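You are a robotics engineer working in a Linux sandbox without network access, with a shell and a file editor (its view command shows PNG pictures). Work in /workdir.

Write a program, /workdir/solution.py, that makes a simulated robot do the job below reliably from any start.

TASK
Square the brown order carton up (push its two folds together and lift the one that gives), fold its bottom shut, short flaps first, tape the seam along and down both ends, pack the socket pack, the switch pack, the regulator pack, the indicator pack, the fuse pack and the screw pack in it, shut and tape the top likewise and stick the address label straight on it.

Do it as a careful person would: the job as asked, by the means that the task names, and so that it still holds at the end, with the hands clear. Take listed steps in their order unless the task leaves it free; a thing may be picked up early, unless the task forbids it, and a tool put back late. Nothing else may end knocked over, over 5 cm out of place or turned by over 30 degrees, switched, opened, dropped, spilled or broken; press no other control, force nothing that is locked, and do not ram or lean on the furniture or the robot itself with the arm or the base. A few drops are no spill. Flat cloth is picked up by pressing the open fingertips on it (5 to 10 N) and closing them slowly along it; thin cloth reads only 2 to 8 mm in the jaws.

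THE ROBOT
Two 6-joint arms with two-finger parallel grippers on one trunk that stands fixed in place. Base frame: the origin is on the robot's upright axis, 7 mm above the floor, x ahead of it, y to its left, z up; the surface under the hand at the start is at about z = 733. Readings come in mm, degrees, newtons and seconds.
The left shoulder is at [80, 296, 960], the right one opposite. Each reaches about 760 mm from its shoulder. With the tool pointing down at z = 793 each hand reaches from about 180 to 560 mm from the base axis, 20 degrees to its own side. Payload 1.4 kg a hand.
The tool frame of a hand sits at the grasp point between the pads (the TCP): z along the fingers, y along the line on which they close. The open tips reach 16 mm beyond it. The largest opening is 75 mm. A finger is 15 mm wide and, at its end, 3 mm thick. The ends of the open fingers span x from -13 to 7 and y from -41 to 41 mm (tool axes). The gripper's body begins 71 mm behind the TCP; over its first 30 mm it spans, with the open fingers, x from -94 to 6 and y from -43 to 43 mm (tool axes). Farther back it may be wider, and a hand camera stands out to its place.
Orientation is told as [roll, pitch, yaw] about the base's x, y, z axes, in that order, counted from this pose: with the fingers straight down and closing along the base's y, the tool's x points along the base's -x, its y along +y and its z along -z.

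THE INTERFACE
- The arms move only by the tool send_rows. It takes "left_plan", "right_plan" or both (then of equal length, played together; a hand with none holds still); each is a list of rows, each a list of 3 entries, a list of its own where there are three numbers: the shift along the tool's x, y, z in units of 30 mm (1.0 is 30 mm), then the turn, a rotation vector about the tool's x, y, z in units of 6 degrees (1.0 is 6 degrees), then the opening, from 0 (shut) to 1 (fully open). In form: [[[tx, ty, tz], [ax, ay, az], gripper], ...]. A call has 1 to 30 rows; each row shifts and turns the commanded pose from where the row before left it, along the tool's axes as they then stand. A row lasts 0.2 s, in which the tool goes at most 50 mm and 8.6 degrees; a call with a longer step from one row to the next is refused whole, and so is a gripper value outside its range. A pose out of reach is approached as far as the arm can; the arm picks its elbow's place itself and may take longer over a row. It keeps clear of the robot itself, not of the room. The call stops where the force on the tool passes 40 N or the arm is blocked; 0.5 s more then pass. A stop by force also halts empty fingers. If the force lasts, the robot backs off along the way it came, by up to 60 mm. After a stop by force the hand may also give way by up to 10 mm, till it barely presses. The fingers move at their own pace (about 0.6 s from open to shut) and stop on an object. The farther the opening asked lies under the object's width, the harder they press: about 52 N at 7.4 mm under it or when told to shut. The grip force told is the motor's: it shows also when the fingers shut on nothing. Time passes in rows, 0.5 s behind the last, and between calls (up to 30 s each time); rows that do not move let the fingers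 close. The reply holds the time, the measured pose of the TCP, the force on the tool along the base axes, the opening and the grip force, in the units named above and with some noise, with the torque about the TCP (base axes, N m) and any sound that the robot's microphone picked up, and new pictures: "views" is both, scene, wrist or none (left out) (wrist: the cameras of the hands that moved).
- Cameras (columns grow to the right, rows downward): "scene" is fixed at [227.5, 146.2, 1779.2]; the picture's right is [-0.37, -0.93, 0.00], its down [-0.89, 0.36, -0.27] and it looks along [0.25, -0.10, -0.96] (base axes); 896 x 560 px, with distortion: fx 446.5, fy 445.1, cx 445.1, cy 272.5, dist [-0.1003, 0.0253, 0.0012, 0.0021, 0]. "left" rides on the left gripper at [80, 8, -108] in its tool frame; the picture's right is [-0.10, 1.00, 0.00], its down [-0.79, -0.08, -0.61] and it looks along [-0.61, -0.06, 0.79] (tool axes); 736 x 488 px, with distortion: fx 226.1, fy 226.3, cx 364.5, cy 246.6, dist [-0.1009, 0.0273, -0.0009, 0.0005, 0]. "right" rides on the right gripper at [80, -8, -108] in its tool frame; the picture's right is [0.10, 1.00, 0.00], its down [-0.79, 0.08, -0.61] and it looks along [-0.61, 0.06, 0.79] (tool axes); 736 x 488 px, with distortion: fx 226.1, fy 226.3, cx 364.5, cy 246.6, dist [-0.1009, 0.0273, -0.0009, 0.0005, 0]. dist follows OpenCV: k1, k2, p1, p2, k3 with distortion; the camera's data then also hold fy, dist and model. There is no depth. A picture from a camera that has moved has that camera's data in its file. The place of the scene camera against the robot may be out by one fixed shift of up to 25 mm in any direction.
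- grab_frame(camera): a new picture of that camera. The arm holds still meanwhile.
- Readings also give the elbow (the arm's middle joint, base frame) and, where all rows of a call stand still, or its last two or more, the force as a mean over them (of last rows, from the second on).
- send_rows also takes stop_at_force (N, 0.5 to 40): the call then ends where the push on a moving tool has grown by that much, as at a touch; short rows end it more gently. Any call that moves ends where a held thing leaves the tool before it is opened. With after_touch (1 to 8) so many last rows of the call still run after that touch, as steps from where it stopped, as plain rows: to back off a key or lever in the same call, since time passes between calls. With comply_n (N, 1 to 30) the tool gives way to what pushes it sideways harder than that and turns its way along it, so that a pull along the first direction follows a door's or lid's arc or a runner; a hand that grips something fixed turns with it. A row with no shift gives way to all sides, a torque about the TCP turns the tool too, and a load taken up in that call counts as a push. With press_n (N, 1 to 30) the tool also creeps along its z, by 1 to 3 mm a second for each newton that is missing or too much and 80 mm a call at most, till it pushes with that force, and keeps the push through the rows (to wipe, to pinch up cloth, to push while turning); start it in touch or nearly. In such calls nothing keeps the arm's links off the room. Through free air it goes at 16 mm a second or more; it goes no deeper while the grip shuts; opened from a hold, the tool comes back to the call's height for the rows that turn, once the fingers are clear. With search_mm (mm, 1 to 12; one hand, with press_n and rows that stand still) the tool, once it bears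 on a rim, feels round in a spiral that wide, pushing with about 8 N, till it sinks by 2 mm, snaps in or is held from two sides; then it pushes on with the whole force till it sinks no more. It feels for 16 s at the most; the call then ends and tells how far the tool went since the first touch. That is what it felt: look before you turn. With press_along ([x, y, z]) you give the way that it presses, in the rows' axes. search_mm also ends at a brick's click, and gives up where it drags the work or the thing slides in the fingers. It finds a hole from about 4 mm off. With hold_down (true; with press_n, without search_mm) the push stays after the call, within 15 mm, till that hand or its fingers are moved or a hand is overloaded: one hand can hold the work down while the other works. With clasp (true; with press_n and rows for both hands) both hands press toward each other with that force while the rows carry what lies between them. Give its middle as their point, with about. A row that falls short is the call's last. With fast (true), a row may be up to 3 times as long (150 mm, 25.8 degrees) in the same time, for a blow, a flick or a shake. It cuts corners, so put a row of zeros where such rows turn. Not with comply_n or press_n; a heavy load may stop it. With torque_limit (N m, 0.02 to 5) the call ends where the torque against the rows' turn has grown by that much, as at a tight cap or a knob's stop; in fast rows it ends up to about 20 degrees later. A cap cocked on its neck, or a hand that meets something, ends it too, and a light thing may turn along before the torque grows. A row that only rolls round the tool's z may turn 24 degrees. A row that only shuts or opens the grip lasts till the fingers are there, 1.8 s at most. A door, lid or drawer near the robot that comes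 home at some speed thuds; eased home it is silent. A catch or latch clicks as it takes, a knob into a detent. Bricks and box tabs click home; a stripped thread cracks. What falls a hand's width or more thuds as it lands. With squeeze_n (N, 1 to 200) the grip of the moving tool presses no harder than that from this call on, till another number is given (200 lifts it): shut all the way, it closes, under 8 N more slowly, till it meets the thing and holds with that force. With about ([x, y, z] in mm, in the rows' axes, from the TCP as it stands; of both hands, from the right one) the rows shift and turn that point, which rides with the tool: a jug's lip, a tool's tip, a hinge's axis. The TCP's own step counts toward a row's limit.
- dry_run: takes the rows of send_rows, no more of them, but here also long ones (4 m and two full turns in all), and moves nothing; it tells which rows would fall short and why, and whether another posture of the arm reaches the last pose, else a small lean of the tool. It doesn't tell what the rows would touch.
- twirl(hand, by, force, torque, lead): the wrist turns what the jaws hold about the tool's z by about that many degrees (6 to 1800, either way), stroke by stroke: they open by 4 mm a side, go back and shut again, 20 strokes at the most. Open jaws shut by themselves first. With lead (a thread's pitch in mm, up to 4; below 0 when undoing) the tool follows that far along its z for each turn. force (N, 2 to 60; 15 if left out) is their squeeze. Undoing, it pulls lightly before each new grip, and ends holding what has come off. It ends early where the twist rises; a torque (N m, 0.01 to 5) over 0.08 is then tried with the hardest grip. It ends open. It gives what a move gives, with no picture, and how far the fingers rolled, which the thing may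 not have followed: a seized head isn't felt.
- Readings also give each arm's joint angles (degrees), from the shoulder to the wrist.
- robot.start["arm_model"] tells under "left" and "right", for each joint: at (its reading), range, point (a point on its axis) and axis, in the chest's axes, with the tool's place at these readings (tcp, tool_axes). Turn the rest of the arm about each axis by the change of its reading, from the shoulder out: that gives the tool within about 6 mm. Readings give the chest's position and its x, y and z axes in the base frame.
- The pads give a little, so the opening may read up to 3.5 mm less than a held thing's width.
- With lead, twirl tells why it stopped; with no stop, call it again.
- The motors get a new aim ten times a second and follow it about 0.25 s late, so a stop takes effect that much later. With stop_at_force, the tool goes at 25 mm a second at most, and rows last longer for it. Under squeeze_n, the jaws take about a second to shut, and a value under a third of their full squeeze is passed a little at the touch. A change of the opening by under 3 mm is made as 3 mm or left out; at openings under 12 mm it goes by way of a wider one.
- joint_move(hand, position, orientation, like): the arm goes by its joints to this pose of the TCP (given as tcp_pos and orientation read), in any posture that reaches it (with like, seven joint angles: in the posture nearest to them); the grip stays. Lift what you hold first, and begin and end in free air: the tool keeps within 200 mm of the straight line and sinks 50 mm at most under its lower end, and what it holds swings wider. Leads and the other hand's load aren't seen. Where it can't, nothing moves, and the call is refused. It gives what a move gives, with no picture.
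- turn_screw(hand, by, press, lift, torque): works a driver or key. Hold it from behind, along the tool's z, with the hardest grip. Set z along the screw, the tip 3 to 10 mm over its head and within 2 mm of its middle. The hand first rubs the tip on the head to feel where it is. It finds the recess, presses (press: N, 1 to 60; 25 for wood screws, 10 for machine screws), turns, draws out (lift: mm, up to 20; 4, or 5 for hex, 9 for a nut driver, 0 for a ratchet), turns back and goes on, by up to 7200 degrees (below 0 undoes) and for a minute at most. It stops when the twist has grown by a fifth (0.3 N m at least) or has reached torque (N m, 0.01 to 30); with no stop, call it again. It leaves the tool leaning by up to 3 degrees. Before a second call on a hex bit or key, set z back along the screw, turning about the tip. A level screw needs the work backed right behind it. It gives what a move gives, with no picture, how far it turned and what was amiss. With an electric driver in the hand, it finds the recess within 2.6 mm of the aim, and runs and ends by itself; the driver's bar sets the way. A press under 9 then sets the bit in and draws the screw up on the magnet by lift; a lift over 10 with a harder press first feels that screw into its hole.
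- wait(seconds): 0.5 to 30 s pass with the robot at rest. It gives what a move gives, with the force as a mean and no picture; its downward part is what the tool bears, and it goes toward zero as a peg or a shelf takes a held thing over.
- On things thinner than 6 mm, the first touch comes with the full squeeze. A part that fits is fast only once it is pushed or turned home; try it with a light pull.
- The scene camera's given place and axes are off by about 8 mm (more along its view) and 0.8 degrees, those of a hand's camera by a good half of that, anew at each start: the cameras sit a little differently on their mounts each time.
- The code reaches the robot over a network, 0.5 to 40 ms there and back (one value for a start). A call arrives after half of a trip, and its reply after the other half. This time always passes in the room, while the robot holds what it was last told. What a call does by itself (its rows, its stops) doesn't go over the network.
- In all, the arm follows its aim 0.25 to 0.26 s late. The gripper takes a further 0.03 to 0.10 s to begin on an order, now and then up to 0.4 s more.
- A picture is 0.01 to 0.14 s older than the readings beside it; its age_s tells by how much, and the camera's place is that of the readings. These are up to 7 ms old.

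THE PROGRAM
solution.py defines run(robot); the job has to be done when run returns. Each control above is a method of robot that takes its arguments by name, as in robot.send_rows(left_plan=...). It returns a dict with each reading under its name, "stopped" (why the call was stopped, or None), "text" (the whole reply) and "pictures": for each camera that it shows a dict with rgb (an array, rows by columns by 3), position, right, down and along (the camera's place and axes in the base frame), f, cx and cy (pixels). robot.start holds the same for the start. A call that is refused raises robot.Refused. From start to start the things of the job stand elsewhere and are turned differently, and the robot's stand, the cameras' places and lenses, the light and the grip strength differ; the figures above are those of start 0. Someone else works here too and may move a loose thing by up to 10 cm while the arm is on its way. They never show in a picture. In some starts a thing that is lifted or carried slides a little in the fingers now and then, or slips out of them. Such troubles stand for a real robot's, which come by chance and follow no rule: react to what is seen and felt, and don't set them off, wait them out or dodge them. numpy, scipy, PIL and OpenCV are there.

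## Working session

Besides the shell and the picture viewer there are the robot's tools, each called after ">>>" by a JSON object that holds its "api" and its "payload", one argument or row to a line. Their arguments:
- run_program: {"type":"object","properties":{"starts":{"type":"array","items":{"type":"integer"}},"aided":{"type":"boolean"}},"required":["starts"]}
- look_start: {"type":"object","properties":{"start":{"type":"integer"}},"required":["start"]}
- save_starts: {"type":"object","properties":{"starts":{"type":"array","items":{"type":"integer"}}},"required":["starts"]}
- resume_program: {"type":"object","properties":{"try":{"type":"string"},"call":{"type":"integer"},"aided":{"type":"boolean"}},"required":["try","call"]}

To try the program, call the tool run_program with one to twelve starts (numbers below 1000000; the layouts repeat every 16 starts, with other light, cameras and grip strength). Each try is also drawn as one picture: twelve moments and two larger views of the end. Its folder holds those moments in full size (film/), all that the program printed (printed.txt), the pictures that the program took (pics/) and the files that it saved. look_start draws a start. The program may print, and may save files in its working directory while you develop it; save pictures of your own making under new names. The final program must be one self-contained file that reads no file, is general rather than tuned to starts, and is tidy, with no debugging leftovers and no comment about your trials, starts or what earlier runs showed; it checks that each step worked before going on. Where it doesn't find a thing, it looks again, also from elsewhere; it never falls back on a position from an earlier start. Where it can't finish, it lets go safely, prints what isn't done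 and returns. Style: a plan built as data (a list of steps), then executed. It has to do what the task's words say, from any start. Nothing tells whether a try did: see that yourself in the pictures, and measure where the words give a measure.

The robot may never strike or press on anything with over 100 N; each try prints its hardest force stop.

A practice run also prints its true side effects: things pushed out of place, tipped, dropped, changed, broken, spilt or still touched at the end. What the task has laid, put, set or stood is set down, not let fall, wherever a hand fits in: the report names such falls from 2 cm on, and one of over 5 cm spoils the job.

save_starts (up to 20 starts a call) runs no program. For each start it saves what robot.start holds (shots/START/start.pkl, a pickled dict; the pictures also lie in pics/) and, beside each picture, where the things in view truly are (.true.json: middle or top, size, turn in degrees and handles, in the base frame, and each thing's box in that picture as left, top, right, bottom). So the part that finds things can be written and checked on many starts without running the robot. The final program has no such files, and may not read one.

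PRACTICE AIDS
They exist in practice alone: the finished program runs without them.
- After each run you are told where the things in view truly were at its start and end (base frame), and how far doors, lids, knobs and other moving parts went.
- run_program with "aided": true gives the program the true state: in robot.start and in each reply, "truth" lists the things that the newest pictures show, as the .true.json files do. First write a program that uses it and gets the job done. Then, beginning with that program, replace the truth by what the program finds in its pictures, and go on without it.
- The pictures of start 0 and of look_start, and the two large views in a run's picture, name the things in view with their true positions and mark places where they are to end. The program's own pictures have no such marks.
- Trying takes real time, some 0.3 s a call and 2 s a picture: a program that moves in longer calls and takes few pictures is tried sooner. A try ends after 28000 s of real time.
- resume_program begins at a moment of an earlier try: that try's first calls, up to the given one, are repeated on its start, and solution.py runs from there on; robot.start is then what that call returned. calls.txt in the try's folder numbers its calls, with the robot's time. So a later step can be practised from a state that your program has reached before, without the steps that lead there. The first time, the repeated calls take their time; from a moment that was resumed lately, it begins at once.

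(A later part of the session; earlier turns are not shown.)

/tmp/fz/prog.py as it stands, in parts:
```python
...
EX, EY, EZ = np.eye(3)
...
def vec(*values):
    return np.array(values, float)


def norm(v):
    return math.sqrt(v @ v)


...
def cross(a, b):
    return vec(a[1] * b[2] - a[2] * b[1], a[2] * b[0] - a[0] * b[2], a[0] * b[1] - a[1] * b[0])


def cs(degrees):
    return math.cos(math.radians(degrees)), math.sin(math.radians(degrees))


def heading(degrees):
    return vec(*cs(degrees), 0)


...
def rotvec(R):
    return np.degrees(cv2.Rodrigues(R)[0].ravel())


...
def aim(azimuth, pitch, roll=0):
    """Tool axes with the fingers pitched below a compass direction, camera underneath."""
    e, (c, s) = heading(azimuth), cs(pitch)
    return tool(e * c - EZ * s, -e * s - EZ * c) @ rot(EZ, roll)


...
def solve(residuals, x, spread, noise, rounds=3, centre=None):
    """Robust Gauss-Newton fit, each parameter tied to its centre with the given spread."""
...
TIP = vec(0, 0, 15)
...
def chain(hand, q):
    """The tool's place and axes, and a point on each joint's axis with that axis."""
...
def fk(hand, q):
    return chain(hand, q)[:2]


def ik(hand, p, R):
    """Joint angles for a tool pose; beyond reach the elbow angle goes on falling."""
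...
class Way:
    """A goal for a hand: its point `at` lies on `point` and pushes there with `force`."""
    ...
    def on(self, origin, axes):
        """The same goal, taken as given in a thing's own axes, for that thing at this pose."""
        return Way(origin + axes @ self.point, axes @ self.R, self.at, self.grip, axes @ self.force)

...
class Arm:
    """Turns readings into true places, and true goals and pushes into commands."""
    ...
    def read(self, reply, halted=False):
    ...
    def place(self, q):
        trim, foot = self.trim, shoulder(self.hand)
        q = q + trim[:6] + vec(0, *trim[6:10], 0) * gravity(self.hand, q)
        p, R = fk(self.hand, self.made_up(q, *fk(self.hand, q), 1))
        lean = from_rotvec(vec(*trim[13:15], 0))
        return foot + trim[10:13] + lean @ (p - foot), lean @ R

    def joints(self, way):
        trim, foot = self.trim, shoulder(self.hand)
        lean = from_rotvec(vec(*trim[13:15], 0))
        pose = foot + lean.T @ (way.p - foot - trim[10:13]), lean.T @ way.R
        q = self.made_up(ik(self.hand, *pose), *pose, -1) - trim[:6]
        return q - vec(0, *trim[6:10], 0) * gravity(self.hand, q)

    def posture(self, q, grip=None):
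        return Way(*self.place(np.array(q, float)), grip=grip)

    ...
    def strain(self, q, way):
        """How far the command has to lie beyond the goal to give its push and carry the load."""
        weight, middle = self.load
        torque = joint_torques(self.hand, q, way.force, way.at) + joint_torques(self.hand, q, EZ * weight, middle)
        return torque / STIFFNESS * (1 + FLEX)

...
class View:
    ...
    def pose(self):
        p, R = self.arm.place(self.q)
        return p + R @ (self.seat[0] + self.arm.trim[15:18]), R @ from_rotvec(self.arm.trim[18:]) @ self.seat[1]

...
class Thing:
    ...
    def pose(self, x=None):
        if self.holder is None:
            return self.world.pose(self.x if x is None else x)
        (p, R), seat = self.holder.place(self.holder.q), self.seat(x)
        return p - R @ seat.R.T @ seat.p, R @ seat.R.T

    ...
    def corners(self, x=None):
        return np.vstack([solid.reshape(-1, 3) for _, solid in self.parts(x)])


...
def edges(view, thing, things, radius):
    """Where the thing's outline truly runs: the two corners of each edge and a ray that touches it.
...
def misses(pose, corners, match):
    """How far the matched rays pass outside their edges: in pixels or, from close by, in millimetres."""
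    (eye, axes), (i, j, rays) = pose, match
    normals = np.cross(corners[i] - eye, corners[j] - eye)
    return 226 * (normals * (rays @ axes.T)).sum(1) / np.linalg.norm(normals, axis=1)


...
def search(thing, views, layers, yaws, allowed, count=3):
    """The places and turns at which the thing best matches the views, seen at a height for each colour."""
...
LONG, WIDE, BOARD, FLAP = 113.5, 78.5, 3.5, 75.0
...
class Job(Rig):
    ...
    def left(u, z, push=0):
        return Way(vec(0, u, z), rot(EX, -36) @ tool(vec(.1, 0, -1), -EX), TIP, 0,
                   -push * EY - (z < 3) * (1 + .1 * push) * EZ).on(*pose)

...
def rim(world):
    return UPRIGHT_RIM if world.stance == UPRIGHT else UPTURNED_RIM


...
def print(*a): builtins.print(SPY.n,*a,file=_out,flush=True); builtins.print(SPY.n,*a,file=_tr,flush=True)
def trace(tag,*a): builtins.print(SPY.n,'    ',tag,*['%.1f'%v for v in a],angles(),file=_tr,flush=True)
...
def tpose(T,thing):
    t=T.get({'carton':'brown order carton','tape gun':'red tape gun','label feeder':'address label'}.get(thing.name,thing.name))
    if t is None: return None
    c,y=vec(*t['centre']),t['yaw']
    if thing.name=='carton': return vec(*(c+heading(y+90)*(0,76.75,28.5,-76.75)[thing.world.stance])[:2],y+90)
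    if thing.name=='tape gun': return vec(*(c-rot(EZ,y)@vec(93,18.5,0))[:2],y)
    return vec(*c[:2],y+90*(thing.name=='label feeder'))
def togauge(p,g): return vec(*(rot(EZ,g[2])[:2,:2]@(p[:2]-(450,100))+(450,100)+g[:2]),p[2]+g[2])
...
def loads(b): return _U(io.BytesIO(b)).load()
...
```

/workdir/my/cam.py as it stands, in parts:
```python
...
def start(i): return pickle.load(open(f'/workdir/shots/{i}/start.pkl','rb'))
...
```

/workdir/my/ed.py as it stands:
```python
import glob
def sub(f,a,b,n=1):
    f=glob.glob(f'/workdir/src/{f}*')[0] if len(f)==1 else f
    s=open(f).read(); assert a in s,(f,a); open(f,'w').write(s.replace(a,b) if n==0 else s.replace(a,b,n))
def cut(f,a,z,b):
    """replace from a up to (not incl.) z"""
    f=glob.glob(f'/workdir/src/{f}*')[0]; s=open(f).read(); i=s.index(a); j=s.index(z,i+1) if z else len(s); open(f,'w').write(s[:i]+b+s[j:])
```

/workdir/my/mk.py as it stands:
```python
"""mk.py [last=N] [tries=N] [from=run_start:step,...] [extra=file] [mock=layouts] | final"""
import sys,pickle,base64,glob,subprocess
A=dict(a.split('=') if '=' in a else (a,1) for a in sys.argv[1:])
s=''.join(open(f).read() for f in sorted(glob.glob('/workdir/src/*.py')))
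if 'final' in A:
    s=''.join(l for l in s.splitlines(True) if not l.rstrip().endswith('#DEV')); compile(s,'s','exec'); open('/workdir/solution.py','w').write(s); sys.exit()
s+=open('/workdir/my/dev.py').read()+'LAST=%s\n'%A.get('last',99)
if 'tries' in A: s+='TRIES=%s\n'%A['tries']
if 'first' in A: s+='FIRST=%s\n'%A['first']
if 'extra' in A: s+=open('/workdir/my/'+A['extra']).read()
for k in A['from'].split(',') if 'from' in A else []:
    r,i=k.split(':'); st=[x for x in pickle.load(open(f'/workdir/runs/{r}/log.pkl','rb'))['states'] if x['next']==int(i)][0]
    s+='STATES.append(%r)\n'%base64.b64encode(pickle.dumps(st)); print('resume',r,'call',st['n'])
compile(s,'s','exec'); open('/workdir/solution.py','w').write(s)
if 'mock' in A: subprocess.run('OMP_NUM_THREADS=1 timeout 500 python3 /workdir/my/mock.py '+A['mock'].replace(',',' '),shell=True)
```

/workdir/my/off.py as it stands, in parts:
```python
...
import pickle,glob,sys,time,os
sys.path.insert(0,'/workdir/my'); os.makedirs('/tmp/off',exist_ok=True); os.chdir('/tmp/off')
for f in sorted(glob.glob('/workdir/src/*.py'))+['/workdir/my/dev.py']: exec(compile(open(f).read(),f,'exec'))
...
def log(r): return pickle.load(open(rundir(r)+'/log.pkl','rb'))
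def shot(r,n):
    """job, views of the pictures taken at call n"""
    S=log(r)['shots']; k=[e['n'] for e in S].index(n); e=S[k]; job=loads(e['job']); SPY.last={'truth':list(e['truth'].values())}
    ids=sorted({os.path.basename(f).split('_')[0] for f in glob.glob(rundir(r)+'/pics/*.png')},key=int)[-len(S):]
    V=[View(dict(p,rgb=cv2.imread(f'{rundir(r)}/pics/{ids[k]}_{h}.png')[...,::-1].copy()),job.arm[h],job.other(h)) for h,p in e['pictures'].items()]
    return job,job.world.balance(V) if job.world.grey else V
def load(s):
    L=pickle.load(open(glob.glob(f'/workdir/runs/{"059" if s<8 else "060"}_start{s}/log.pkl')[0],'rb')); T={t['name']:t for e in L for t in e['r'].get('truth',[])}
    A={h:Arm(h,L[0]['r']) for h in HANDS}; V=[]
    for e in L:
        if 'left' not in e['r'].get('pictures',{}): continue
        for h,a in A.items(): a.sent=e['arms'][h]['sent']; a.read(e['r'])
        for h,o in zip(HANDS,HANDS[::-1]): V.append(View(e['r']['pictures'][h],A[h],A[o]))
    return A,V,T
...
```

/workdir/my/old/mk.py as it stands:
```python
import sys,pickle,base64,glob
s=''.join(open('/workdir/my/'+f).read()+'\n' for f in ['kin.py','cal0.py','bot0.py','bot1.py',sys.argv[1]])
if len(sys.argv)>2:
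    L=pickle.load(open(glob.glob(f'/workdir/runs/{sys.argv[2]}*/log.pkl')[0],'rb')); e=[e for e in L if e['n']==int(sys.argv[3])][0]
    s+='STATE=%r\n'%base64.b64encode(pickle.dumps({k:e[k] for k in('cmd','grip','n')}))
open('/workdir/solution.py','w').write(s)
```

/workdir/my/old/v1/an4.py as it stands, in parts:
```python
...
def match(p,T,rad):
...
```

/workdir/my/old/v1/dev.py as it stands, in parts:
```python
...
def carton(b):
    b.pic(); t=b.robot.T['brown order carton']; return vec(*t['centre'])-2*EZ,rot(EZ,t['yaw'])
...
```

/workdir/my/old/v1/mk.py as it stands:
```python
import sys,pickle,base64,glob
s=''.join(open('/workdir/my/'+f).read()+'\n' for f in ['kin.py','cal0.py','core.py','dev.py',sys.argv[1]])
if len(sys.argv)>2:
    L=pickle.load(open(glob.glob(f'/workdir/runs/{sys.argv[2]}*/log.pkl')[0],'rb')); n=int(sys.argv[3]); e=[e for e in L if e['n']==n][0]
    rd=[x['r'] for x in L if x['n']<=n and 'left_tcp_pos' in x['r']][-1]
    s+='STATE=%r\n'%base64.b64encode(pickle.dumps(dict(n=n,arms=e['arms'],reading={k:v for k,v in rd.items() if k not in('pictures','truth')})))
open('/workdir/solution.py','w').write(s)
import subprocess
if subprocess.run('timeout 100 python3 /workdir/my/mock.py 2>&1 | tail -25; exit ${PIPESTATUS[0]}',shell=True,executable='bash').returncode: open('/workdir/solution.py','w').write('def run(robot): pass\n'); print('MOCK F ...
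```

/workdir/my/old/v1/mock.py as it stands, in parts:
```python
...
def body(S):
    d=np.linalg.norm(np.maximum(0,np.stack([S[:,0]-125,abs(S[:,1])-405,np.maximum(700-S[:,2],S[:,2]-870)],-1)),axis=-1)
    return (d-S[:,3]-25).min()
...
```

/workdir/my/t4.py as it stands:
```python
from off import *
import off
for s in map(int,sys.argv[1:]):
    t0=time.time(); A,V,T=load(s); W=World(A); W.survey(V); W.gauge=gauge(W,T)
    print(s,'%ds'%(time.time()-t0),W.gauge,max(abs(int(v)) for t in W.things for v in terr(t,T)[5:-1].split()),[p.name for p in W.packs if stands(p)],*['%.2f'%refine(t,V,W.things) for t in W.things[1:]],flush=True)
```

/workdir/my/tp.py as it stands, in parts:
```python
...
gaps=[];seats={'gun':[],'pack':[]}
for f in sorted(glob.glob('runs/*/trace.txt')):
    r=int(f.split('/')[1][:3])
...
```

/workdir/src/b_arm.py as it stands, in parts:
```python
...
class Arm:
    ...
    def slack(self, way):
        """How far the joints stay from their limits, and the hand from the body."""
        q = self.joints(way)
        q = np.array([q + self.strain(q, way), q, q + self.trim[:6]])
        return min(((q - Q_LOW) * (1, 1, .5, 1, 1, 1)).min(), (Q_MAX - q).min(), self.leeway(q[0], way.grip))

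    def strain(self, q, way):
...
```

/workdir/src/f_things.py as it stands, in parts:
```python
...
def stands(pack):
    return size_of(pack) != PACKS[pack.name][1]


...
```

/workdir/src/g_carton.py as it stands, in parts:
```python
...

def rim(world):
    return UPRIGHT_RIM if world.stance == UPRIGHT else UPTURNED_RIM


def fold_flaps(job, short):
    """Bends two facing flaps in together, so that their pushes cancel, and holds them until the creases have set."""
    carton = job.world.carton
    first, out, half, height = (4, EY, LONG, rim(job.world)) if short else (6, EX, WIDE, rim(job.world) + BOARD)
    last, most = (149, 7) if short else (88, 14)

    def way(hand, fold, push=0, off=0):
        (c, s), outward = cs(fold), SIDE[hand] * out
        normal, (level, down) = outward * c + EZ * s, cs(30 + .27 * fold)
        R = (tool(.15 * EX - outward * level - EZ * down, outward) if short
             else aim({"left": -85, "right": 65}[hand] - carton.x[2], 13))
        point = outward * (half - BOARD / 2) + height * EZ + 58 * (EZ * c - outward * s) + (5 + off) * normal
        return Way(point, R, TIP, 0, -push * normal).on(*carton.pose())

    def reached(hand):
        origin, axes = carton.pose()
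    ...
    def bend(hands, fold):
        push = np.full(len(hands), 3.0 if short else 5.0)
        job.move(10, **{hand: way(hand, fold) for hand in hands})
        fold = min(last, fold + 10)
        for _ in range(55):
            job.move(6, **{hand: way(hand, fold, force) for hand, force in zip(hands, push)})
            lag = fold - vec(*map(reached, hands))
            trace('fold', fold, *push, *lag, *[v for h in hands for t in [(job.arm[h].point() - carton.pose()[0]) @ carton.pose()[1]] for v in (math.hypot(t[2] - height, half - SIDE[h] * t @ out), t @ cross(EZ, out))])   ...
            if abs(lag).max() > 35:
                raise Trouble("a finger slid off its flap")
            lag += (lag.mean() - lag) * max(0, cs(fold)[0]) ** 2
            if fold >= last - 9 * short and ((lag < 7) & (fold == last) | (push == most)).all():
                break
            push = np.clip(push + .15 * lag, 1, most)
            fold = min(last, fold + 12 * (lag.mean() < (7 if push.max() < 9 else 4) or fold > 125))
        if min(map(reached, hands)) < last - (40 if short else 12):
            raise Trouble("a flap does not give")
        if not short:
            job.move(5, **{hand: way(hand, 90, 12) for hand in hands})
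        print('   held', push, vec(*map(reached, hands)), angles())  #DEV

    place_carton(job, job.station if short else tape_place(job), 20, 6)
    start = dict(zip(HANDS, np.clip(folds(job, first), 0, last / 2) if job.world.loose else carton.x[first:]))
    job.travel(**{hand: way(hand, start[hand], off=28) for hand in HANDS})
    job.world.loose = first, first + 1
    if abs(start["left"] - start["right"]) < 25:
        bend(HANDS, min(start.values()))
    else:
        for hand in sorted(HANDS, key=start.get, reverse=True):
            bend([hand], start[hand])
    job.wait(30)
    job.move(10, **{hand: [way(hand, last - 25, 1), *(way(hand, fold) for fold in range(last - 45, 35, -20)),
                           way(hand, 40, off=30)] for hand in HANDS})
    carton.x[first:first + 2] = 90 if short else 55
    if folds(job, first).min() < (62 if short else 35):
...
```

```bash
cd /workdir; cat > /tmp/t2.py <<'E'
import sys,re; sys.path.insert(0,'/workdir/my')
from off import *
out=[]
for f in sorted(glob.glob('/workdir/runs/09[0-7]_*/log.pkl')+glob.glob('/workdir/runs/08[0-9]_*/log.pkl')):
    T={}; r=f.split('/')[-2]
    for l in open(f.replace('log.pkl','trace.txt')):
        m=re.match(r'(\d+) +see (socket|switch|regulator|indicator|fuse|screw) .*\] ([\d.]+) err \[(.*?)\]',l)
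        if m: T.setdefault(int(m[1]),[]).append((m[2],float(m[3]),np.array(m[4].split(),float)))
    cnt=0
    for e in pickle.load(open(f,'rb'))['shots']:
        if e['n'] in T and len(T[e['n']])==1 and list(e.get('pictures',{}))==['left']:
            try: j=loads(e['job'])
            except Exception: continue
            a=j.left
            if a.q[2]>52 or abs(a.trim[3])<1.5 or cnt>=4: continue
            try: job,(v,)=shot(r,e['n'])
            except Exception: continue
            W=job.world; name=T[e['n']][0][0]; p=[p for p in W.packs if p.name.startswith(name)][0]
            if stands(p): continue
            p.x=togauge(tpose(e['truth'],p),W.gauge); C=p.corners(); p0,R0=v.pose(); best=(-1,)
            for s in ((0,0,0),(0,0,-10),(-8,-8,-10),(0,0,10),(-10,-10,-20)):
                x=vec(*s)
                for rad in (14,9,6,4,3):
                    v.pose=lambda x=x:(p0+x,R0)
                    M,tried=edges(v,p,W.things,rad)
                    if len(M[0])<5: rr=np.ones(1)*9; break
                    x,rr=solve(lambda x:misses((p0+x,R0),C,M),x,vec(15,15,15),max(.8,rad/5),3,np.zeros(3))
                best=max(best,(np.exp(-rr*rr/3).sum()/(15+tried),list(x)))
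            if best[0]>.5: out.append(dict(r=r,n=e['n'],q=a.q,trim=a.trim,seat=v.seat,eye=p0+best[1],off=vec(*best[1]))); cnt+=1
pickle.dump(out,open('/tmp/stretch.pkl','wb'))
for o in sorted(out,key=lambda o:o['trim'][3]):
    e=heading(-o['q'][0]); 
    if abs(o['trim'][3])>2.8: print(o['r'],o['n'],'%.1f'%o['trim'][3],o['q'][:4],vec(o['off']@e,o['off']@cross(EZ,e),o['off'][2]))
print(len(out))
E
timeout 570 python3 /tmp/t2.py
```

```text
080_start24 65 2.9 [8 57 51 51] [-3 -1 -2]
080_start24 327 2.9 [0 56 49 60] [-2 0 -1]
080_start24 339 2.9 [4 57 51 53] [-2 1 -1]
080_start24 351 2.9 [-31 60 42 75] [-1 1 -0]
096_start136 321 3.0 [-50 59 40 76] [-3 1 2]
096_start136 351 3.0 [-32 58 46 73] [-1 1 -0]
096_start136 369 3.0 [-20 57 48 72] [-2 0 -3]
093_start120 315 3.1 [-49 54 51 72] [-2 1 1]
093_start120 345 3.1 [-31 62 38 77] [1 0 -1]
093_start120 363 3.1 [-16 61 40 76] [1 -1 -3]
086_start72 81 3.1 [8 57 51 50] [-3 -2 -2]
086_start72 341 3.1 [-42 57 45 75] [-2 -1 1]
086_start72 404 3.1 [-20 59 44 73] [-0 -0 -3]
090_start72 81 3.1 [8 57 51 51] [-2 -2 -2]
085_start56 64 3.2 [8 58 50 51] [-2 -1 -1]
085_start56 322 3.2 [-50 55 49 72] [-2 1 4]
085_start56 348 3.2 [-32 60 42 75] [0 -0 1]
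085_start56 364 3.2 [-20 59 46 73] [-1 1 -2]
087_start63 65 4.0 [-20 64 36 64] [-7 -3 -11]
087_start63 407 4.0 [-44 59 45 72] [-3 2 1]
087_start63 425 4.0 [-4 58 49 69] [-2 -1 -2]
083_start47 389 4.1 [-44 58 46 71] [-3 2 2]
083_start47 405 4.1 [-5 58 48 70] [-2 -1 -2]
082_start47 65 4.1 [-20 64 38 63] [-5 -1 -7]
097_start143 64 4.2 [-20 65 36 63] [-7 -4 -12]
097_start143 323 4.2 [-44 60 42 73] [-3 0 1]
097_start143 341 4.2 [-4 62 39 74] [-5 -2 -8]
093_start127 60 4.2 [-20 66 35 64] [-8 -6 -14]
093_start127 339 4.2 [-44 60 44 72] [-3 -0 1]
093_start127 357 4.2 [-5 59 46 70] [-2 -1 -4]
085_start57 301 4.4 [-8 63 40 74] [-2 -5 -5]
085_start57 373 4.4 [-8 66 33 76] [-13 -5 -12]
096_start137 90 4.4 [14 62 46 48] [2 -2 -4]
096_start137 285 4.4 [-8 61 44 72] [1 -4 -2]
096_start137 364 4.4 [-8 65 36 75] [-10 -6 -10]
087_start89 287 4.4 [-7 61 42 74] [1 -4 -2]
087_start89 353 4.4 [-24 59 47 69] [2 -2 0]
083_start41 304 4.4 [-8 63 38 75] [-4 -5 -6]
083_start41 371 4.4 [-23 61 45 71] [1 -4 -0]
085_start52 272 4.4 [-30 58 45 73] [-0 -4 -4]
085_start52 336 4.4 [-33 63 34 78] [-8 -4 -10]
082_start36 75 4.5 [-23 62 46 39] [0 0 -4]
082_start36 297 4.5 [-31 57 46 73] [-1 -2 -0]
082_start36 327 4.5 [-21 63 34 78] [-10 -3 -9]
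084_start9 135 4.5 [-11 61 45 70] [3 -4 -2]
086_start68 75 4.5 [-22 62 44 39] [2 -1 -5]
086_start68 275 4.5 [-31 58 45 73] [-1 -4 -0]
086_start68 307 4.5 [-21 63 34 78] [-11 -4 -9]
096_start132 75 4.6 [-23 62 45 39] [1 -1 -5]
096_start132 79 4.6 [-23 68 35 46] [-1 -1 -21]
096_start132 279 4.6 [-31 57 46 73] [-1 -3 -1]
096_start132 327 4.6 [-33 61 36 77] [-6 -6 -5]
097_start148 75 4.7 [-23 63 43 40] [3 -2 -8]
097_start148 79 4.7 [-23 69 32 46] [-3 -2 -27]
097_start148 96 4.7 [-22 63 42 41] [5 -5 -8]
097_start148 113 4.7 [-22 63 42 41] [4 -6 -8]
201
```

```bash
cd /workdir; cat > /tmp/t3.py <<'E'
import sys,re; sys.path.insert(0,'/workdir/my')
from off import *
D=pickle.load(open('/tmp/stretch.pkl','rb'))
a=Arm('left',pickle.load(open('/workdir/shots/0/start.pkl','rb')))
def errs(f):
    Arm.made_up=f; E=[]
    for o in D:
        a.trim=o['trim']; p,R=a.place(o['q']); E.append(o['eye']-(p+R@(o['seat'][0]+a.trim[15:18])))
    return np.array(E)
base=Arm.made_up
hard=np.array([o['trim'][3]>3.5 and o['q'][2]<44 for o in D]); mid=np.array([o['trim'][3]<3.5 and o['q'][2]<41 for o in D])
def rep(name,f):
    E=errs(f); n=np.linalg.norm(E,axis=1); print('%-28s all %.2f hard %.2f mid %.2f rest %.2f max %.0f'%(name,np.sqrt((n**2).mean()),np.sqrt((n[hard]**2).mean()),np.sqrt((n[mid]**2).mean()),np.sqrt((n[~mid&~hard]**2).mean()),n.max()),E[hard].mean(0)); return E
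print(hard.sum(),mid.sum())
rep('base',base)
for c in (3,5,6,10,30):
    def f(s,q,p,R,sense,c=c):
        ch=ik(s.hand,p+sense*3.6*s.trim[3]*EX,R)-q; return q+ch/max(1,abs(ch).max()/c)
    rep('scale %s'%c,f)
for c in (5,6,7,8,9,10):
    def f(s,q,p,R,sense,c=c):
        ch=ik(s.hand,p+sense*3.6*s.trim[3]*EX,R)-q; return q+np.clip(ch,-c,c)
    rep('clip %s'%c,f)
def jac(h,q):
    p,R,P,A=chain(h,q); return np.vstack([np.cross(A,p-P).T/1000,A.T])
for lam in (.001,.01,.02,.03,.05):
  for c in (6,8,99):
    def f(s,q,p,R,sense):
        J=jac(s.hand,q); d=np.r_[sense*3.6e-3*s.trim[3],0,0,0,0,0]; return q+np.clip(np.degrees(J.T@np.linalg.solve(J@J.T+lam**2*np.eye(6),d)),-c,c)
    rep('dls %s %s'%(lam,c),f)
E
python3 /tmp/t3.py
```

```text
22 88
base                         all 5.10 hard 13.11 mid 2.58 rest 3.09 max 27 [-3 -5 -9]
scale 3                      all 5.43 hard 10.69 mid 4.08 rest 4.62 max 22 [2 -4 -6]
scale 5                      all 4.80 hard 11.45 mid 2.80 rest 3.40 max 24 [-0 -4 -7]
scale 6                      all 4.80 hard 11.98 mid 2.56 rest 3.14 max 25 [-1 -5 -8]
scale 10                     all 5.63 hard 14.66 mid 2.73 rest 3.29 max 30 [-5 -5 -10]
scale 30                     all 8.95 hard 25.10 mid 3.14 rest 3.89 max 52 [-12 -4 -17]
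clip 5                       all 12.27 hard 17.81 mid 11.84 rest 10.96 max 24 [6 2 14]
clip 6                       all 12.32 hard 21.18 mid 10.68 rest 10.78 max 27 [7 2 18]
clip 7                       all 12.70 hard 24.20 mid 9.75 rest 11.07 max 31 [7 3 21]
clip 8                       all 12.87 hard 27.30 mid 8.37 rest 10.86 max 34 [8 3 24]
clip 9                       all 12.98 hard 30.59 mid 7.11 rest 9.85 max 37 [9 3 27]
clip 10                      all 13.17 hard 33.85 mid 5.95 rest 8.49 max 39 [10 3 29]
dls 0.001 6                  all 10.12 hard 20.47 mid 6.27 rest 9.33 max 26 [6 2 17]
dls 0.001 8                  all 9.31 hard 24.50 mid 2.99 rest 6.15 max 31 [6 2 21]
dls 0.001 99                 all 4.21 hard 10.13 mid 2.13 rest 3.15 max 17 [-6 -2 -4]
dls 0.01 6                   all 9.65 hard 20.37 mid 5.08 rest 8.97 max 26 [6 2 17]
dls 0.01 8                   all 8.69 hard 23.12 mid 2.40 rest 5.65 max 31 [6 2 20]
dls 0.01 99                  all 4.15 hard 9.99 mid 2.14 rest 3.07 max 17 [-6 -2 -4]
dls 0.02 6                   all 8.62 hard 20.08 mid 2.93 rest 7.63 max 25 [6 2 17]
dls 0.02 8                   all 6.65 hard 17.41 mid 2.29 rest 4.40 max 26 [3 1 14]
dls 0.02 99                  all 4.02 hard 9.55 mid 2.29 rest 2.93 max 17 [-6 -2 -3]
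dls 0.03 6                   all 6.84 hard 16.17 mid 2.72 rest 5.74 max 21 [4 1 13]
dls 0.03 8                   all 4.20 hard 9.54 mid 2.68 rest 3.18 max 15 [-0 -0 5]
dls 0.03 99                  all 3.95 hard 8.93 mid 2.68 rest 2.86 max 16 [-5 -2 -3]
dls 0.05 6                   all 4.18 hard 7.72 mid 3.61 rest 3.41 max 15 [-2 -1 -1]
dls 0.05 8                   all 4.16 hard 7.89 mid 3.61 rest 3.25 max 16 [-3 -1 -3]
dls 0.05 99                  all 4.16 hard 7.89 mid 3.61 rest 3.25 max 16 [-3 -1 -3]
```

```bash
cd /workdir; python3 - <<'E'
s=open('/tmp/t3.py').read()
s=s[:s.index("for c in (3,5")]+'''
def jac(h,q):
    p,R,P,A=chain(h,q); return np.vstack([np.cross(A,p-P).T/1000,A.T])
def dls(lam,w=1,k=1,own=0,cap=99):
    def f(s,q,p,R,sense):
        goal=p+sense*3.6*s.trim[3]*EX; Wt=np.r_[1,1,1,w,w,w]; q0=q
        for _ in range(k):
            r,S=fk(s.hand,q); J=jac(s.hand,q-own*s.trim[:6])*Wt[:,None]; d=np.r_[(goal-r)/1000,np.radians(rotvec(R@S.T))]*Wt
            q=q+np.degrees(J.T@np.linalg.solve(J@J.T+lam**2*np.eye(6),d))
        return q0+(q-q0)/max(1,abs(q-q0).max()/cap)
    return f
E=rep('dls',dls(.03))
for o,e in zip(D,E):
    if o['trim'][3]>3.5 and o['q'][2]<44: h=heading(-o['q'][0]); print(o['r'],o['n'],'%.1f'%o['trim'][3],o['q'],vec(e@h,e@cross(EZ,h),e[2]))
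for lam in (.01,.02,.03,.05):
  for w in (.1,.3):
    rep('dls %s w%s'%(lam,w),dls(lam,w))
for lam in (.03,.05): rep('k2 %s'%lam,dls(lam,1,2)); rep('own %s'%lam,dls(lam,1,1,1))
for lam in (.001,.02):
  for cap in (6,8,10): rep('cap %s %s'%(lam,cap),dls(lam,1,1,0,cap))
'''
open('/tmp/t4.py','w').write(s)
E
python3 /tmp/t4.py
```

```text
22 88
base                         all 5.10 hard 13.11 mid 2.58 rest 3.09 max 27 [-3 -5 -9]
dls                          all 3.95 hard 8.93 mid 2.68 rest 2.86 max 16 [-5 -2 -3]
082_start36 327 4.5 [-21 63 34 78 93 -77] [-11 1 1]
082_start47 65 4.1 [-20 64 38 63 75 -58] [-6 3 -3]
083_start41 304 4.4 [-8 63 38 75 96 -84] [-5 -3 0]
085_start52 336 4.4 [-33 63 34 78 94 91] [-8 2 -3]
085_start57 301 4.4 [-8 63 40 74 96 -84] [-4 -3 -0]
085_start57 373 4.4 [-8 66 33 76 91 84] [-12 -4 -1]
086_start68 307 4.5 [-21 63 34 78 92 -77] [-12 1 0]
087_start63 65 4.0 [-20 64 36 64 74 -58] [-7 1 -6]
087_start89 287 4.4 [-7 61 42 74 96 -84] [-1 -3 0]
093_start127 60 4.2 [-20 66 35 64 75 -58] [-7 -2 -6]
093_start127 339 4.2 [-44 60 44 72 92 -84] [-2 3 2]
096_start132 79 4.6 [-23 68 35 46 109 36] [1 4 -13]
096_start132 327 4.6 [-33 61 36 77 94 93] [-7 0 1]
096_start137 285 4.4 [-8 61 44 72 97 -84] [-1 -3 -0]
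096_start137 364 4.4 [-8 65 36 75 92 84] [-10 -4 -1]
097_start143 64 4.2 [-20 65 36 63 75 -58] [-7 -0 -6]
097_start143 323 4.2 [-44 60 42 73 91 -86] [-3 4 2]
097_start143 341 4.2 [-4 62 39 74 94 86] [-7 -1 -4]
097_start148 75 4.7 [-23 63 43 40 108 34] [1 2 -6]
097_start148 79 4.7 [-23 69 32 46 109 35] [1 3 -16]
097_start148 96 4.7 [-22 63 42 41 109 34] [2 -1 -7]
097_start148 113 4.7 [-22 63 42 41 109 34] [2 -1 -6]
dls 0.01 w0.1                all 4.24 hard 10.27 mid 2.31 rest 3.01 max 16 [-7 -2 -4]
dls 0.01 w0.3                all 4.16 hard 10.04 mid 2.16 rest 3.07 max 17 [-6 -2 -4]
dls 0.02 w0.1                all 4.16 hard 9.75 mid 2.65 rest 2.92 max 16 [-7 -2 -3]
dls 0.02 w0.3                all 4.06 hard 9.65 mid 2.36 rest 2.92 max 16 [-6 -2 -3]
dls 0.03 w0.1                all 4.13 hard 9.27 mid 2.89 rest 2.97 max 15 [-6 -2 -3]
dls 0.03 w0.3                all 3.99 hard 9.04 mid 2.72 rest 2.86 max 15 [-5 -2 -3]
dls 0.05 w0.1                all 4.14 hard 8.82 mid 3.12 rest 3.12 max 15 [-5 -2 -3]
dls 0.05 w0.3                all 4.08 hard 8.05 mid 3.40 rest 3.14 max 15 [-4 -1 -3]
k2 0.03                      all 4.31 hard 10.16 mid 2.27 rest 3.34 max 17 [-7 -2 -4]
own 0.03                     all 3.92 hard 8.85 mid 2.69 rest 2.84 max 16 [-5 -2 -3]
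k2 0.05                      all 3.96 hard 8.87 mid 2.70 rest 2.92 max 16 [-5 -2 -3]
own 0.05                     all 4.14 hard 7.81 mid 3.62 rest 3.23 max 16 [-3 -1 -3]
cap 0.001 6                  all 3.81 hard 8.87 mid 2.18 rest 2.90 max 18 [-1 -3 -5]
cap 0.001 8                  all 3.80 hard 8.97 mid 2.08 rest 2.87 max 18 [-2 -3 -4]
cap 0.001 10                 all 3.92 hard 9.25 mid 2.11 rest 2.98 max 18 [-4 -3 -4]
cap 0.02 6                   all 3.76 hard 8.63 mid 2.31 rest 2.85 max 18 [-1 -3 -4]
cap 0.02 8                   all 3.77 hard 8.77 mid 2.30 rest 2.79 max 17 [-3 -3 -4]
cap 0.02 10                  all 3.87 hard 9.01 mid 2.29 rest 2.90 max 17 [-4 -2 -4]
```

```bash
cd /workdir; cat > my/lf.py <<'E'
import glob,re,sys,collections
import numpy as np
R=[]
for f in sorted(glob.glob('runs/*/trace.txt')):
    r=int(f.split('/')[1][:3])
    if r<int(sys.argv[1]): continue
    s=None;cur=None
    for l in open(f):
        m=re.match(r'\d+ == (\w+)',l)
        if m:
            s=m[1];cur=None
            if s in('10','24','8','22'): cur=dict(r=f.split('/')[1],s=s,d=[],p=[],bad=0);R.append(cur)
        elif cur and re.match(r'\d+ +fold \d',l) and not cur['bad']:
            e='b' if s in('10','8') else 't'; a,b=('b','f') if s in('10','24') else ('l','r')
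            A=re.search(rf' {a}{e}(-?\d+)',l);B=re.search(rf' {b}{e}(-?\d+)',l); v=l.split()
            if A and B: cur['d'].append(int(A[1])-int(B[1]))
            try: cur['p'].append(max(float(v[3]),float(v[4])))
            except: pass
        elif cur and 'flaps: ' in l: cur['bad']+=1
for s in('8','22','10','24'):
    X=[c for c in R if c['s']==s and c['d']]
    print(s,len(X),sorted(max(c['d'],key=abs) for c in X),'push',np.percentile([max(c['p']) for c in X],(10,50,90)).round(1),[(c['r'],c['bad']) for c in X if c['bad']])
E
python3 my/lf.py 85; python3 -c "
import pickle,numpy as np
P=pickle.load(open('/workdir/my/trims.pkl','rb')); T=np.array([p[1] for p in P]); print(np.percentile(T[:,:,3],(0,10,25,50,75,90,100),axis=0).T.round(1))"
```

```text
8 71 [-9, -8, -8, -8, -7, -6, -6, -5, -5, -5, -5, -5, -5, -5, -4, -4, -4, -4, -4, -4, -4, -4, -4, -4, -3, -3, -3, -3, -3, -3, -3, -3, -3, -3, -3, -3, -3, -3, -3, -3, -3, -3, -2, -2, 2, 3, 3, 3, 3, 3, 3, 3, 3, 3, 3, 3, 4, 4, 4, 4, 4, 4, 4, 5, 5, 5, 5, 5, 5, 5, 6] push [4.2 4.6 4.8] []
22 67 [-44, -44, -42, -20, -20, -19, -19, -17, -17, -12, -8, -8, -7, -6, -6, -6, -6, -6, -6, -5, -5, -5, -5, -5, -5, -5, -4, -4, -4, -4, -4, -4, -3, -3, -3, -3, -3, -2, -2, 2, 2, 3, 4, 4, 4, 4, 4, 4, 5, 5, 5, 5, 6, 6, 6, 6, 7, 7, 8, 8, 9, 13, 18, 18, 18, 23, 39] push [4.1 4.7 7. ] [('085_start59', 4), ('086_start64', 1), ('086_start66', 2), ('086_start71', 4)]
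10 71 [-52, -16, -16, -15, -14, -14, -14, -13, -13, -13, -12, -12, -11, -10, -9, -9, -9, -8, -8, -8, -8, -7, -7, -7, -7, -6, -6, 6, 7, 8, 8, 8, 8, 8, 8, 9, 9, 9, 9, 9, 9, 10, 10, 10, 10, 10, 11, 11, 11, 11, 11, 11, 11, 11, 11, 11, 12, 12, 12, 12, 12, 12, 12, 13, 13, 14, 14, 15, 18, 25, 28] push [6.4 6.9 7.4] [('087_start78', 1), ('097_start145', 3)]
24 65 [-43, -36, -35, -32, -32, -32, -32, -26, -15, -14, -13, -9, -9, -8, -6, -6, -6, 4, 4, 4, 5, 5, 5, 5, 6, 6, 6, 6, 6, 6, 7, 7, 7, 7, 7, 7, 7, 7, 7, 7, 8, 8, 8, 8, 8, 8, 9, 9, 9, 9, 9, 9, 10, 10, 10, 10, 10, 11, 11, 12, 13, 14, 14, 20, 22] push [ 6.1  6.5 13.6] [('085_start51', 1), ('085_start52', 1), ('086_start61', 1), ('086_start64', 1), ('086_start67', 1), ('087_start77', 1), ('087_start86', 1), ('093_start115', 1)]
[[-1.7 -1.5  0.7  1.5  2.3  4.2  4.5]
 [-7.3 -7.  -2.1 -0.7  1.2  2.   4.7]]
```

```bash
cd /workdir; cat > /tmp/e4.py <<'E'
import sys; sys.path.insert(0,'/workdir/my')
from ed import *
sub('b','''        """How far the joints stay from their limits, and the hand from the body."""
        q = self.joints(way)
        q = np.array([q + self.strain(q, way), q, q + self.trim[:6]])
''','''        """How far the joints stay from their limits, and the hand from the body.
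        The more there is to make up for, the farther the elbow has to stay from straight."""
        q = self.joints(way)
        q = np.array([q + self.strain(q, way), q, q + self.trim[:6], q - vec(0, 0, 8 * max(0, self.trim[3] - 2), 0, 0, 0)])
''')
sub('g','''            push = np.clip(push + .15 * lag, 1, most)
''','''            down = vec(*map(reached, hands)) > (180 if short else 76)
            push = np.clip(push + .15 * lag, 1 + down * (push.max() + 1), most)
''')
sub('g','''    if abs(start["left"] - start["right"]) < 25:
''','''    if abs(start["left"] - start["right"]) < (25 if short else 12):
''')
sub('g','''        return Way(point, R, TIP, 0, -push * normal).on(*carton.pose())

    def reached''','''        return Way(point, R, TIP, 0, -push * (normal + (0 if short else GRAB * c) * EZ)).on(*carton.pose())

    def reached''')
sub('g','def rim(world):','GRAB = 0\ndef rim(world):')
E
python3 /tmp/e4.py; python3 my/mk.py from=097_start145:10 last=10
```

```text
resume 097_start145 call 199
```

```bash
cd /workdir; cat > /tmp/e5.py <<'E'
import sys; sys.path.insert(0,'/workdir/my')
from ed import *
sub('g','''            down = vec(*map(reached, hands)) > (180 if short else 76)
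            push = np.clip(push + .15 * lag, 1 + down * (push.max() + 1), most)
''','''            push = np.clip(push + .15 * lag, [1 if short or reached(hand) < 76 else 10 for hand in hands], most)
''')
sub('g','''    if abs(start["left"] - start["right"]) < (25 if short else 12):
''','''    if abs(start["left"] - start["right"]) < 25 and (short or max(start.values()) < 42):
''')
sub('g','''    """Bends two facing flaps in together, so that their pushes cancel, and holds them until the creases have set."""
''','''    """Bends two facing flaps in together, so that their pushes cancel, and holds them until the creases have set.
    The first long flap to come down is pressed at once, which keeps the carton from sliding."""
''')
E
python3 /tmp/e5.py; python3 my/mk.py from=097_start145:10 last=10
```

```text
resume 097_start145 call 199
```

>>> {"api": "resume_program", "payload": {
  "try": "097_start145",
  "call": 199,
  "aided": true
}}

```text
start 145: the program ran to its end; ended at 611 s after 54 calls; force stops 0; side effects: none; picture: runs/098_start145/film.png
truly, at the start (base frame, mm): brown order carton middle [482.0, 87.0, 745.0], turned -107.0 degrees; socket pack middle [334.0, 183.0, 765.0], turned -130.0 degrees; brown order carton inside top [437.0, 101.0, 822.0], turned -107.0 degrees; switch pack middle [494.0, 296.0, 765.0], turned -165.0 degrees; regulator pack middle [672.0, 69.0, 764.0], turned 118.0 degrees; indicator pack middle [610.0, 266.0, 757.0], turned -176.0 degrees; fuse pack middle [698.0, 334.0, 759.0], turned 173.0 degrees; screw pack middle [688.0, -26.0, 758.0], turned -125.0 degrees; address label middle [605.0, -518.0, 818.0], turned -98.0 degrees; brown order carton back bottom flap middle [350.0, -29.0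, 754.0], turned to 0.0 degrees (shut 90.0, open 0.0); brown order carton right bottom flap middle [344.0, -64.0, 747.0], turned to -0.0 degrees (shut 90.0, open 0.0); brown order carton left bottom flap middle [408.0, 146.0, 751.0], turned to 0.0 degrees (shut 90.0, open 0.0); brown order carton back wall middle [438.0, -56.0, 754.0], turned to 178.0 degrees (shut 90.0, open 0.0); brown order carton front bottom flap middle [394.0, 114.0, 745.0], turned to 0.0 degrees (shut 90.0, open 0.0); brown order carton left wall middle [492.0, 121.0, 751.0], turned to 2.0 degrees (shut 90.0, open 0.0); brown order carton back top flap middle [525.0, -83.0, 754.0], turned to 0.0 degrees (shut 90.0, open 0.0)
truly, at the end (base frame, mm): brown order carton middle [406.0, -76.0, 871.0], turned -33.0 degrees; socket pack middle [525.0, 474.0, 765.0], turned 111.0 degrees; brown order carton inside top [449.0, -12.0, 919.0], turned -33.0 degrees; switch pack middle [557.0, 347.0, 765.0], turned -166.0 degrees; regulator pack middle [357.0, 487.0, 764.0], turned -147.0 degrees; indicator pack middle [423.0, 541.0, 757.0], turned 124.0 degrees; fuse pack middle [449.0, 426.0, 759.0], turned -162.0 degrees; screw pack middle [360.0, 397.0, 758.0], turned -73.0 degrees; address label middle [605.0, -518.0, 818.0], turned -98.0 degrees; brown order carton front bottom flap middle [423.0, -51.0, 947.0], turned to 53.3 degrees (shut 90.0, open 0.0); brown order carton left bottom flap middle [389.0, 26.0, 919.0], turned to 92.3 degrees (shut 90.0, open 0.0); brown order carton left wall middle [358.0, 48.0, 872.0], turned to 87.4 degrees (shut 90.0, open 0.0); brown order carton back bottom flap middle [479.0, 23.0, 948.0], turned to 53.3 degrees (shut 90.0, open 0.0); brown order carton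 right bottom flap middle [514.0, -53.0, 920.0], turned to 91.7 degrees (shut 90.0, open 0.0); brown order carton back wall middle [496.0, 49.0, 872.0], turned to 92.6 degrees (shut 90.0, open 0.0); brown order carton left top flap middle [358.0, 49.0, 784.0], turned to -0.0 degrees (shut 90.0, open 0.0)
truly, parts that move: brown order carton back bottom flap turns from 90 (shut) to 0 (open) degrees: 0 at the start, 0 to 90.4 on the way, 53.3 at the end; brown order carton right bottom flap turns from 90 (shut) to 0 (open) degrees: -0 at the start, -0 to 151.2 on the way, 91.7 at the end; brown order carton left bottom flap turns from 90 (shut) to 0 (open) degrees: 0 at the start, 0 to 152 on the way, 92.3 at the end; brown order carton back wall turns from 90 (shut) to 0 (open) degrees: 178 at the start, 45 to 178 on the way, 92.6 at the end; brown order carton front bottom flap turns from 90 (shut) to 0 (open) degrees: 0 at the start, 0 to 90.4 on the way, 53.3 at the end; brown order carton left wall turns from 90 (shut) to 0 (open) degrees: 2 at the start, 2 to 135 on the way, 87.4 at the end; brown order carton back top flap turns from 90 (shut) to 0 (open) degrees: 0 at the start, -0.1 to 0.4 on the way, -0 at the end; brown order carton left top flap turns from 90 (shut) to 0 (open) degrees: 0 at the start, 0 to 0 on the way, -0 at the end
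```

```bash
cd /workdir; cut -c1-130 runs/$(ls runs | tail -1)/trace.txt
```

```text
199 resumed 0.0 [array([0, 0, 0]), array([-0, 0, 0])]
199 == 10 fold the long bottom flaps t491 real 0
202      fold 10.0 5.0 5.0 -4.2 -0.4 55.2 2.6 55.5 1.7 lw87 bb9 lb92 rb92 fb10
203      fold 22.0 4.6 4.7 5.9 2.5 55.0 1.1 55.6 1.2 lw87 bb12 lb92 rb92 fb16
204      fold 34.0 5.3 5.3 11.6 1.6 55.5 0.9 56.1 1.8 lw87 bb18 lb92 rb92 fb31
205      fold 46.0 6.5 6.0 5.5 -0.7 56.7 0.2 56.0 2.0 lw87 bb39 lb92 rb92 fb48
206      fold 58.0 7.1 6.1 3.7 -2.5 50.8 -1.2 58.6 1.9 lw87 bb48 lb92 rb92 fb66
207      fold 70.0 7.6 5.9 8.3 -8.1 54.3 -2.5 56.6 3.5 lw87 bb46 lb92 rb92 fb83
208      fold 82.0 8.7 10.0 14.7 -7.4 47.4 -7.1 53.8 5.7 lw87 bb42 lb92 rb92 fb90
209      fold 88.0 10.8 10.0 20.4 -2.0 46.9 -7.1 54.1 6.2 lw87 bb42 lb92 rb92 fb90
210      fold 88.0 13.9 10.0 20.5 -2.0 47.5 -7.0 54.2 6.1 lw87 bb42 lb92 rb92 fb90
211      fold 88.0 14.0 10.0 20.4 -2.0 47.5 -7.0 54.2 6.1 lw87 bb42 lb92 rb92 fb90
211 fold the long bottom flaps: a flap does not give
223    see carton [441 -34 61 89 90 90 24 52] d [-18 -22 2] 0.64 err [2 0 -1] rb92 fb51
223    see tape [430 -609 -147] d [-0 -0 -0] 0.71  
223    see label [602 -518 -8] d [0 -0 0] 0.80 err [-1 -1 -0] 
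223    see socket [524 477 -68] d [0 -0 -0] 0.83 err [-1 2 1] 
223    see switch [556 349 14] d [-0 -0 -0] 0.80 err [0 1 -0] 
223    see regulator [356 490 32] d [2 -3 -2] 0.79 err [-0 2 -1] 
223    see indicator [422 543 -55] d [-6 5 2] 0.79 err [-0 1 1] 
223    see fuse [449 429 18] d [-6 -1 -1] 0.81 err [0 2 0] 
223    see screw [359 399 107] d [-1 1 -0] 0.78 err [-1 1 0] 
227    see carton [450 -11 57 89 90 90 24 51] d [-3 -0 -0] 0.61 err [3 -2 -0] lw87 bb23 lb92 rb92 fb51
229    see carton [449 -10 57 88 90 90 24 50] d [-1 1 0] 0.58 err [2 -1 -0] lw87 bb23 lb92 rb92 fb51
232      fold 54.0 5.0 -8.8 54.1 2.5 lw87 bb23 lb92 rb92 fb62
233      fold 66.0 3.7 -5.5 56.4 2.0 lw87 bb23 lb92 rb92 fb72
234      fold 78.0 2.8 1.6 60.9 -0.1 lw87 bb23 lb92 rb92 fb78
235      fold 88.0 10.0 0.3 58.8 4.0 lw87 bb23 lb92 rb92 fb90
236    held [10] [88] lw87 bb23 lb92 rb92 fb90
238      fold 33.8 5.0 -9.2 64.4 -0.3 lw87 bb29 lb92 rb92 fb90
239      fold 45.8 3.6 -1.0 65.7 0.1 lw87 bb34 lb92 rb92 fb90
240      fold 57.8 3.5 4.7 67.5 0.1 lw87 bb41 lb92 rb92 fb90
241      fold 69.8 4.2 13.6 56.5 -7.8 lw87 bb44 lb92 rb92 fb90
242      fold 69.8 6.2 12.7 54.6 -8.6 lw87 bb45 lb92 rb92 fb90
243      fold 69.8 8.1 11.0 53.3 -8.7 lw87 bb47 lb92 rb92 fb90
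244      fold 69.8 9.8 8.3 51.3 -8.1 lw87 bb51 lb92 rb92 fb90
245      fold 69.8 11.0 4.9 51.7 -8.4 lw87 bb57 lb92 rb92 fb90
246      fold 69.8 11.8 0.6 51.7 -8.2 lw87 bb64 lb92 rb92 fb90
247      fold 81.8 11.8 -5.7 66.6 0.9 lw87 bb90 lb92 rb92 fb90
248      fold 88.0 11.0 0.6 65.0 -0.6 lw87 bb90 lb92 rb92 fb90
249    held [11] [87] lw87 bb90 lb92 rb92 fb90
253    see carton [449 -12 57 88 90 90 56 58] d [-0 -2 1] 0.57 err [3 -1 1] lw87 bb53 lb92 rb92 fb53
253 == end t610 real 141
```

```bash
cd /workdir; for r in 096_start129 093_start113; do awk '$2=="=="{s=$3} s==10' runs/$r/trace.txt | cut -c1-100; done; cat > /tmp/t1.py <<'E'
import sys; sys.path.insert(0,'/workdir/my')
from off import *
for r in ('097_start145','096_start129'):
    st=[s for s in log(r)['states'] if s['next']==10][0]
    job=loads(st['job']); print(job.left.trim.round(1).tolist()); c=job.world.carton; print(c.x)
    for fold in (10,34,46,58,70,82,88):
        C,S=cs(fold); n=EX*C+EZ*S
        w=Way(EX*(WIDE-2)+181*EZ+58*(EZ*C-EX*S)+5*n,aim(-85-c.x[2],13),TIP,0,-7*n).on(*c.pose()); a=job.left; q=a.joints(w); print(fold,q,q+a.strain(q,w),ik('left',w.p,w.R),a.posture(q).p-w.p)
E
python3 /tmp/t1.py; ls runs/098_start145/film
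```

```text
185 == 10 fold the long bottom flaps t450 real 760
188      fold 10.0 5.0 5.0 -4.6 -0.8 57.4 2.5 57.0 1.5 lw87 bb9 lb93 rb92 fb10
189      fold 22.0 4.6 4.6 5.4 3.3 57.5 0.7 57.3 0.9 lw87 bb12 lb93 rb92 fb16
190      fold 34.0 5.3 5.2 9.0 1.3 57.7 -0.3 57.9 0.5 lw87 bb22 lb93 rb92 fb31
191      fold 46.0 6.2 5.8 6.9 1.2 58.4 -0.1 57.6 0.6 lw87 bb38 lb93 rb92 fb45
192      fold 58.0 7.0 6.2 2.1 -0.7 58.2 -1.0 57.9 0.8 lw87 bb57 lb93 rb92 fb60
193      fold 70.0 7.3 6.2 -11.4 -3.9 63.4 4.0 56.2 5.5 lw87 bb85 lb93 rb92 fb77
194      fold 82.0 5.7 5.5 -5.0 -4.7 64.5 3.4 57.5 5.3 lw87 bb90 lb93 rb92 fb90
195      fold 88.0 4.9 4.8 1.5 0.8 63.5 1.8 60.7 3.8 lw87 bb90 lb93 rb92 fb90
196    held [5 5] [86 87] lw87 bb90 lb93 rb92 fb90
200    see carton [453 -13 57 91 90 90 55 52] d [-1 -0 0] 0.53 err [2 -2 0] lw87 bb53 lb93 rb92 fb53
[0.1, 0.2, 0.1, -1.6, 0.2, 0.0, 0.0, 0.1, 0.3, 0.8, -1.0, 1.2, 3.4, 0.0, -1.2, -6.5, -3.7, 3.6, 0.1, -0.2, 0.0]
[458 -12 59 90 90 90 0 -0]
10 [11 28 95 8 20 -37] [14 28 96 10 16 -36] [11 25 97 7 21 -37] [-0 -0 -0]
34 [14 26 100 -0 22 -32] [16 28 101 4 20 -31] [14 24 102 -1 23 -33] [-0 -0 -0]
46 [15 26 102 -4 23 -30] [17 28 104 0 23 -30] [16 24 104 -5 24 -31] [-0 -0 -0]
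58 [17 27 104 -8 24 -29] [18 29 106 -3 25 -28] [17 24 106 -9 25 -29] [-0 -0 -0]
70 [17 28 106 -11 25 -28] [18 30 108 -6 27 -28] [18 25 108 -12 26 -28] [-0 -0 -0]
82 [18 29 108 -15 26 -27] [18 31 109 -9 28 -27] [18 26 109 -15 26 -28] [-0 -0 -0]
88 [18 29 108 -16 26 -27] [18 32 110 -10 29 -27] [18 27 110 -17 26 -28] [-0 -0 -0]
[0.0, 0.3, 0.3, -1.9, 0.2, 0.3, 0.0, 0.0, 0.3, 0.8, -1.4, 1.8, 3.1, -0.0, -1.2, 7.1, -0.6, -4.6, -0.0, -0.4, -0.0]
[455 -13 57 91 90 90 0 0]
10 [12 28 95 7 20 -37] [14 28 96 10 16 -36] [12 25 98 6 21 -37] [-0 -0 -0]
34 [15 26 100 -1 23 -32] [17 28 101 4 20 -31] [15 24 103 -2 23 -32] [-0 -0 -0]
46 [16 26 102 -5 24 -30] [18 28 104 0 23 -30] [16 24 105 -6 24 -30] [-0 -0 -0]
58 [17 27 105 -8 25 -29] [18 29 106 -3 25 -28] [17 24 107 -9 25 -29] [-0 -0 -0]
70 [18 27 106 -12 25 -28] [19 30 108 -6 27 -28] [18 25 109 -13 26 -28] [-0 -0 -0]
82 [18 28 108 -15 26 -27] [19 31 110 -9 29 -27] [18 26 110 -16 27 -27] [-0 -0 -0]
88 [18 29 108 -16 26 -27] [18 32 110 -11 29 -27] [19 27 111 -18 27 -27] [-0 -0 -0]
00_0s.png
01_27s.png
02_45s.png
03_100s.png
04_134s.png
05_169s.png
06_214s.png
07_255s.png
08_323s.png
09_404s.png
10_497s.png
11_611s.png
```

```bash
cd /workdir; sed -i 's/^GRAB = .*/GRAB = -.3/' src/g_carton.py; python3 my/mk.py from=097_start145:10 last=10 tries=1
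```

```text
resume 097_start145 call 199
```

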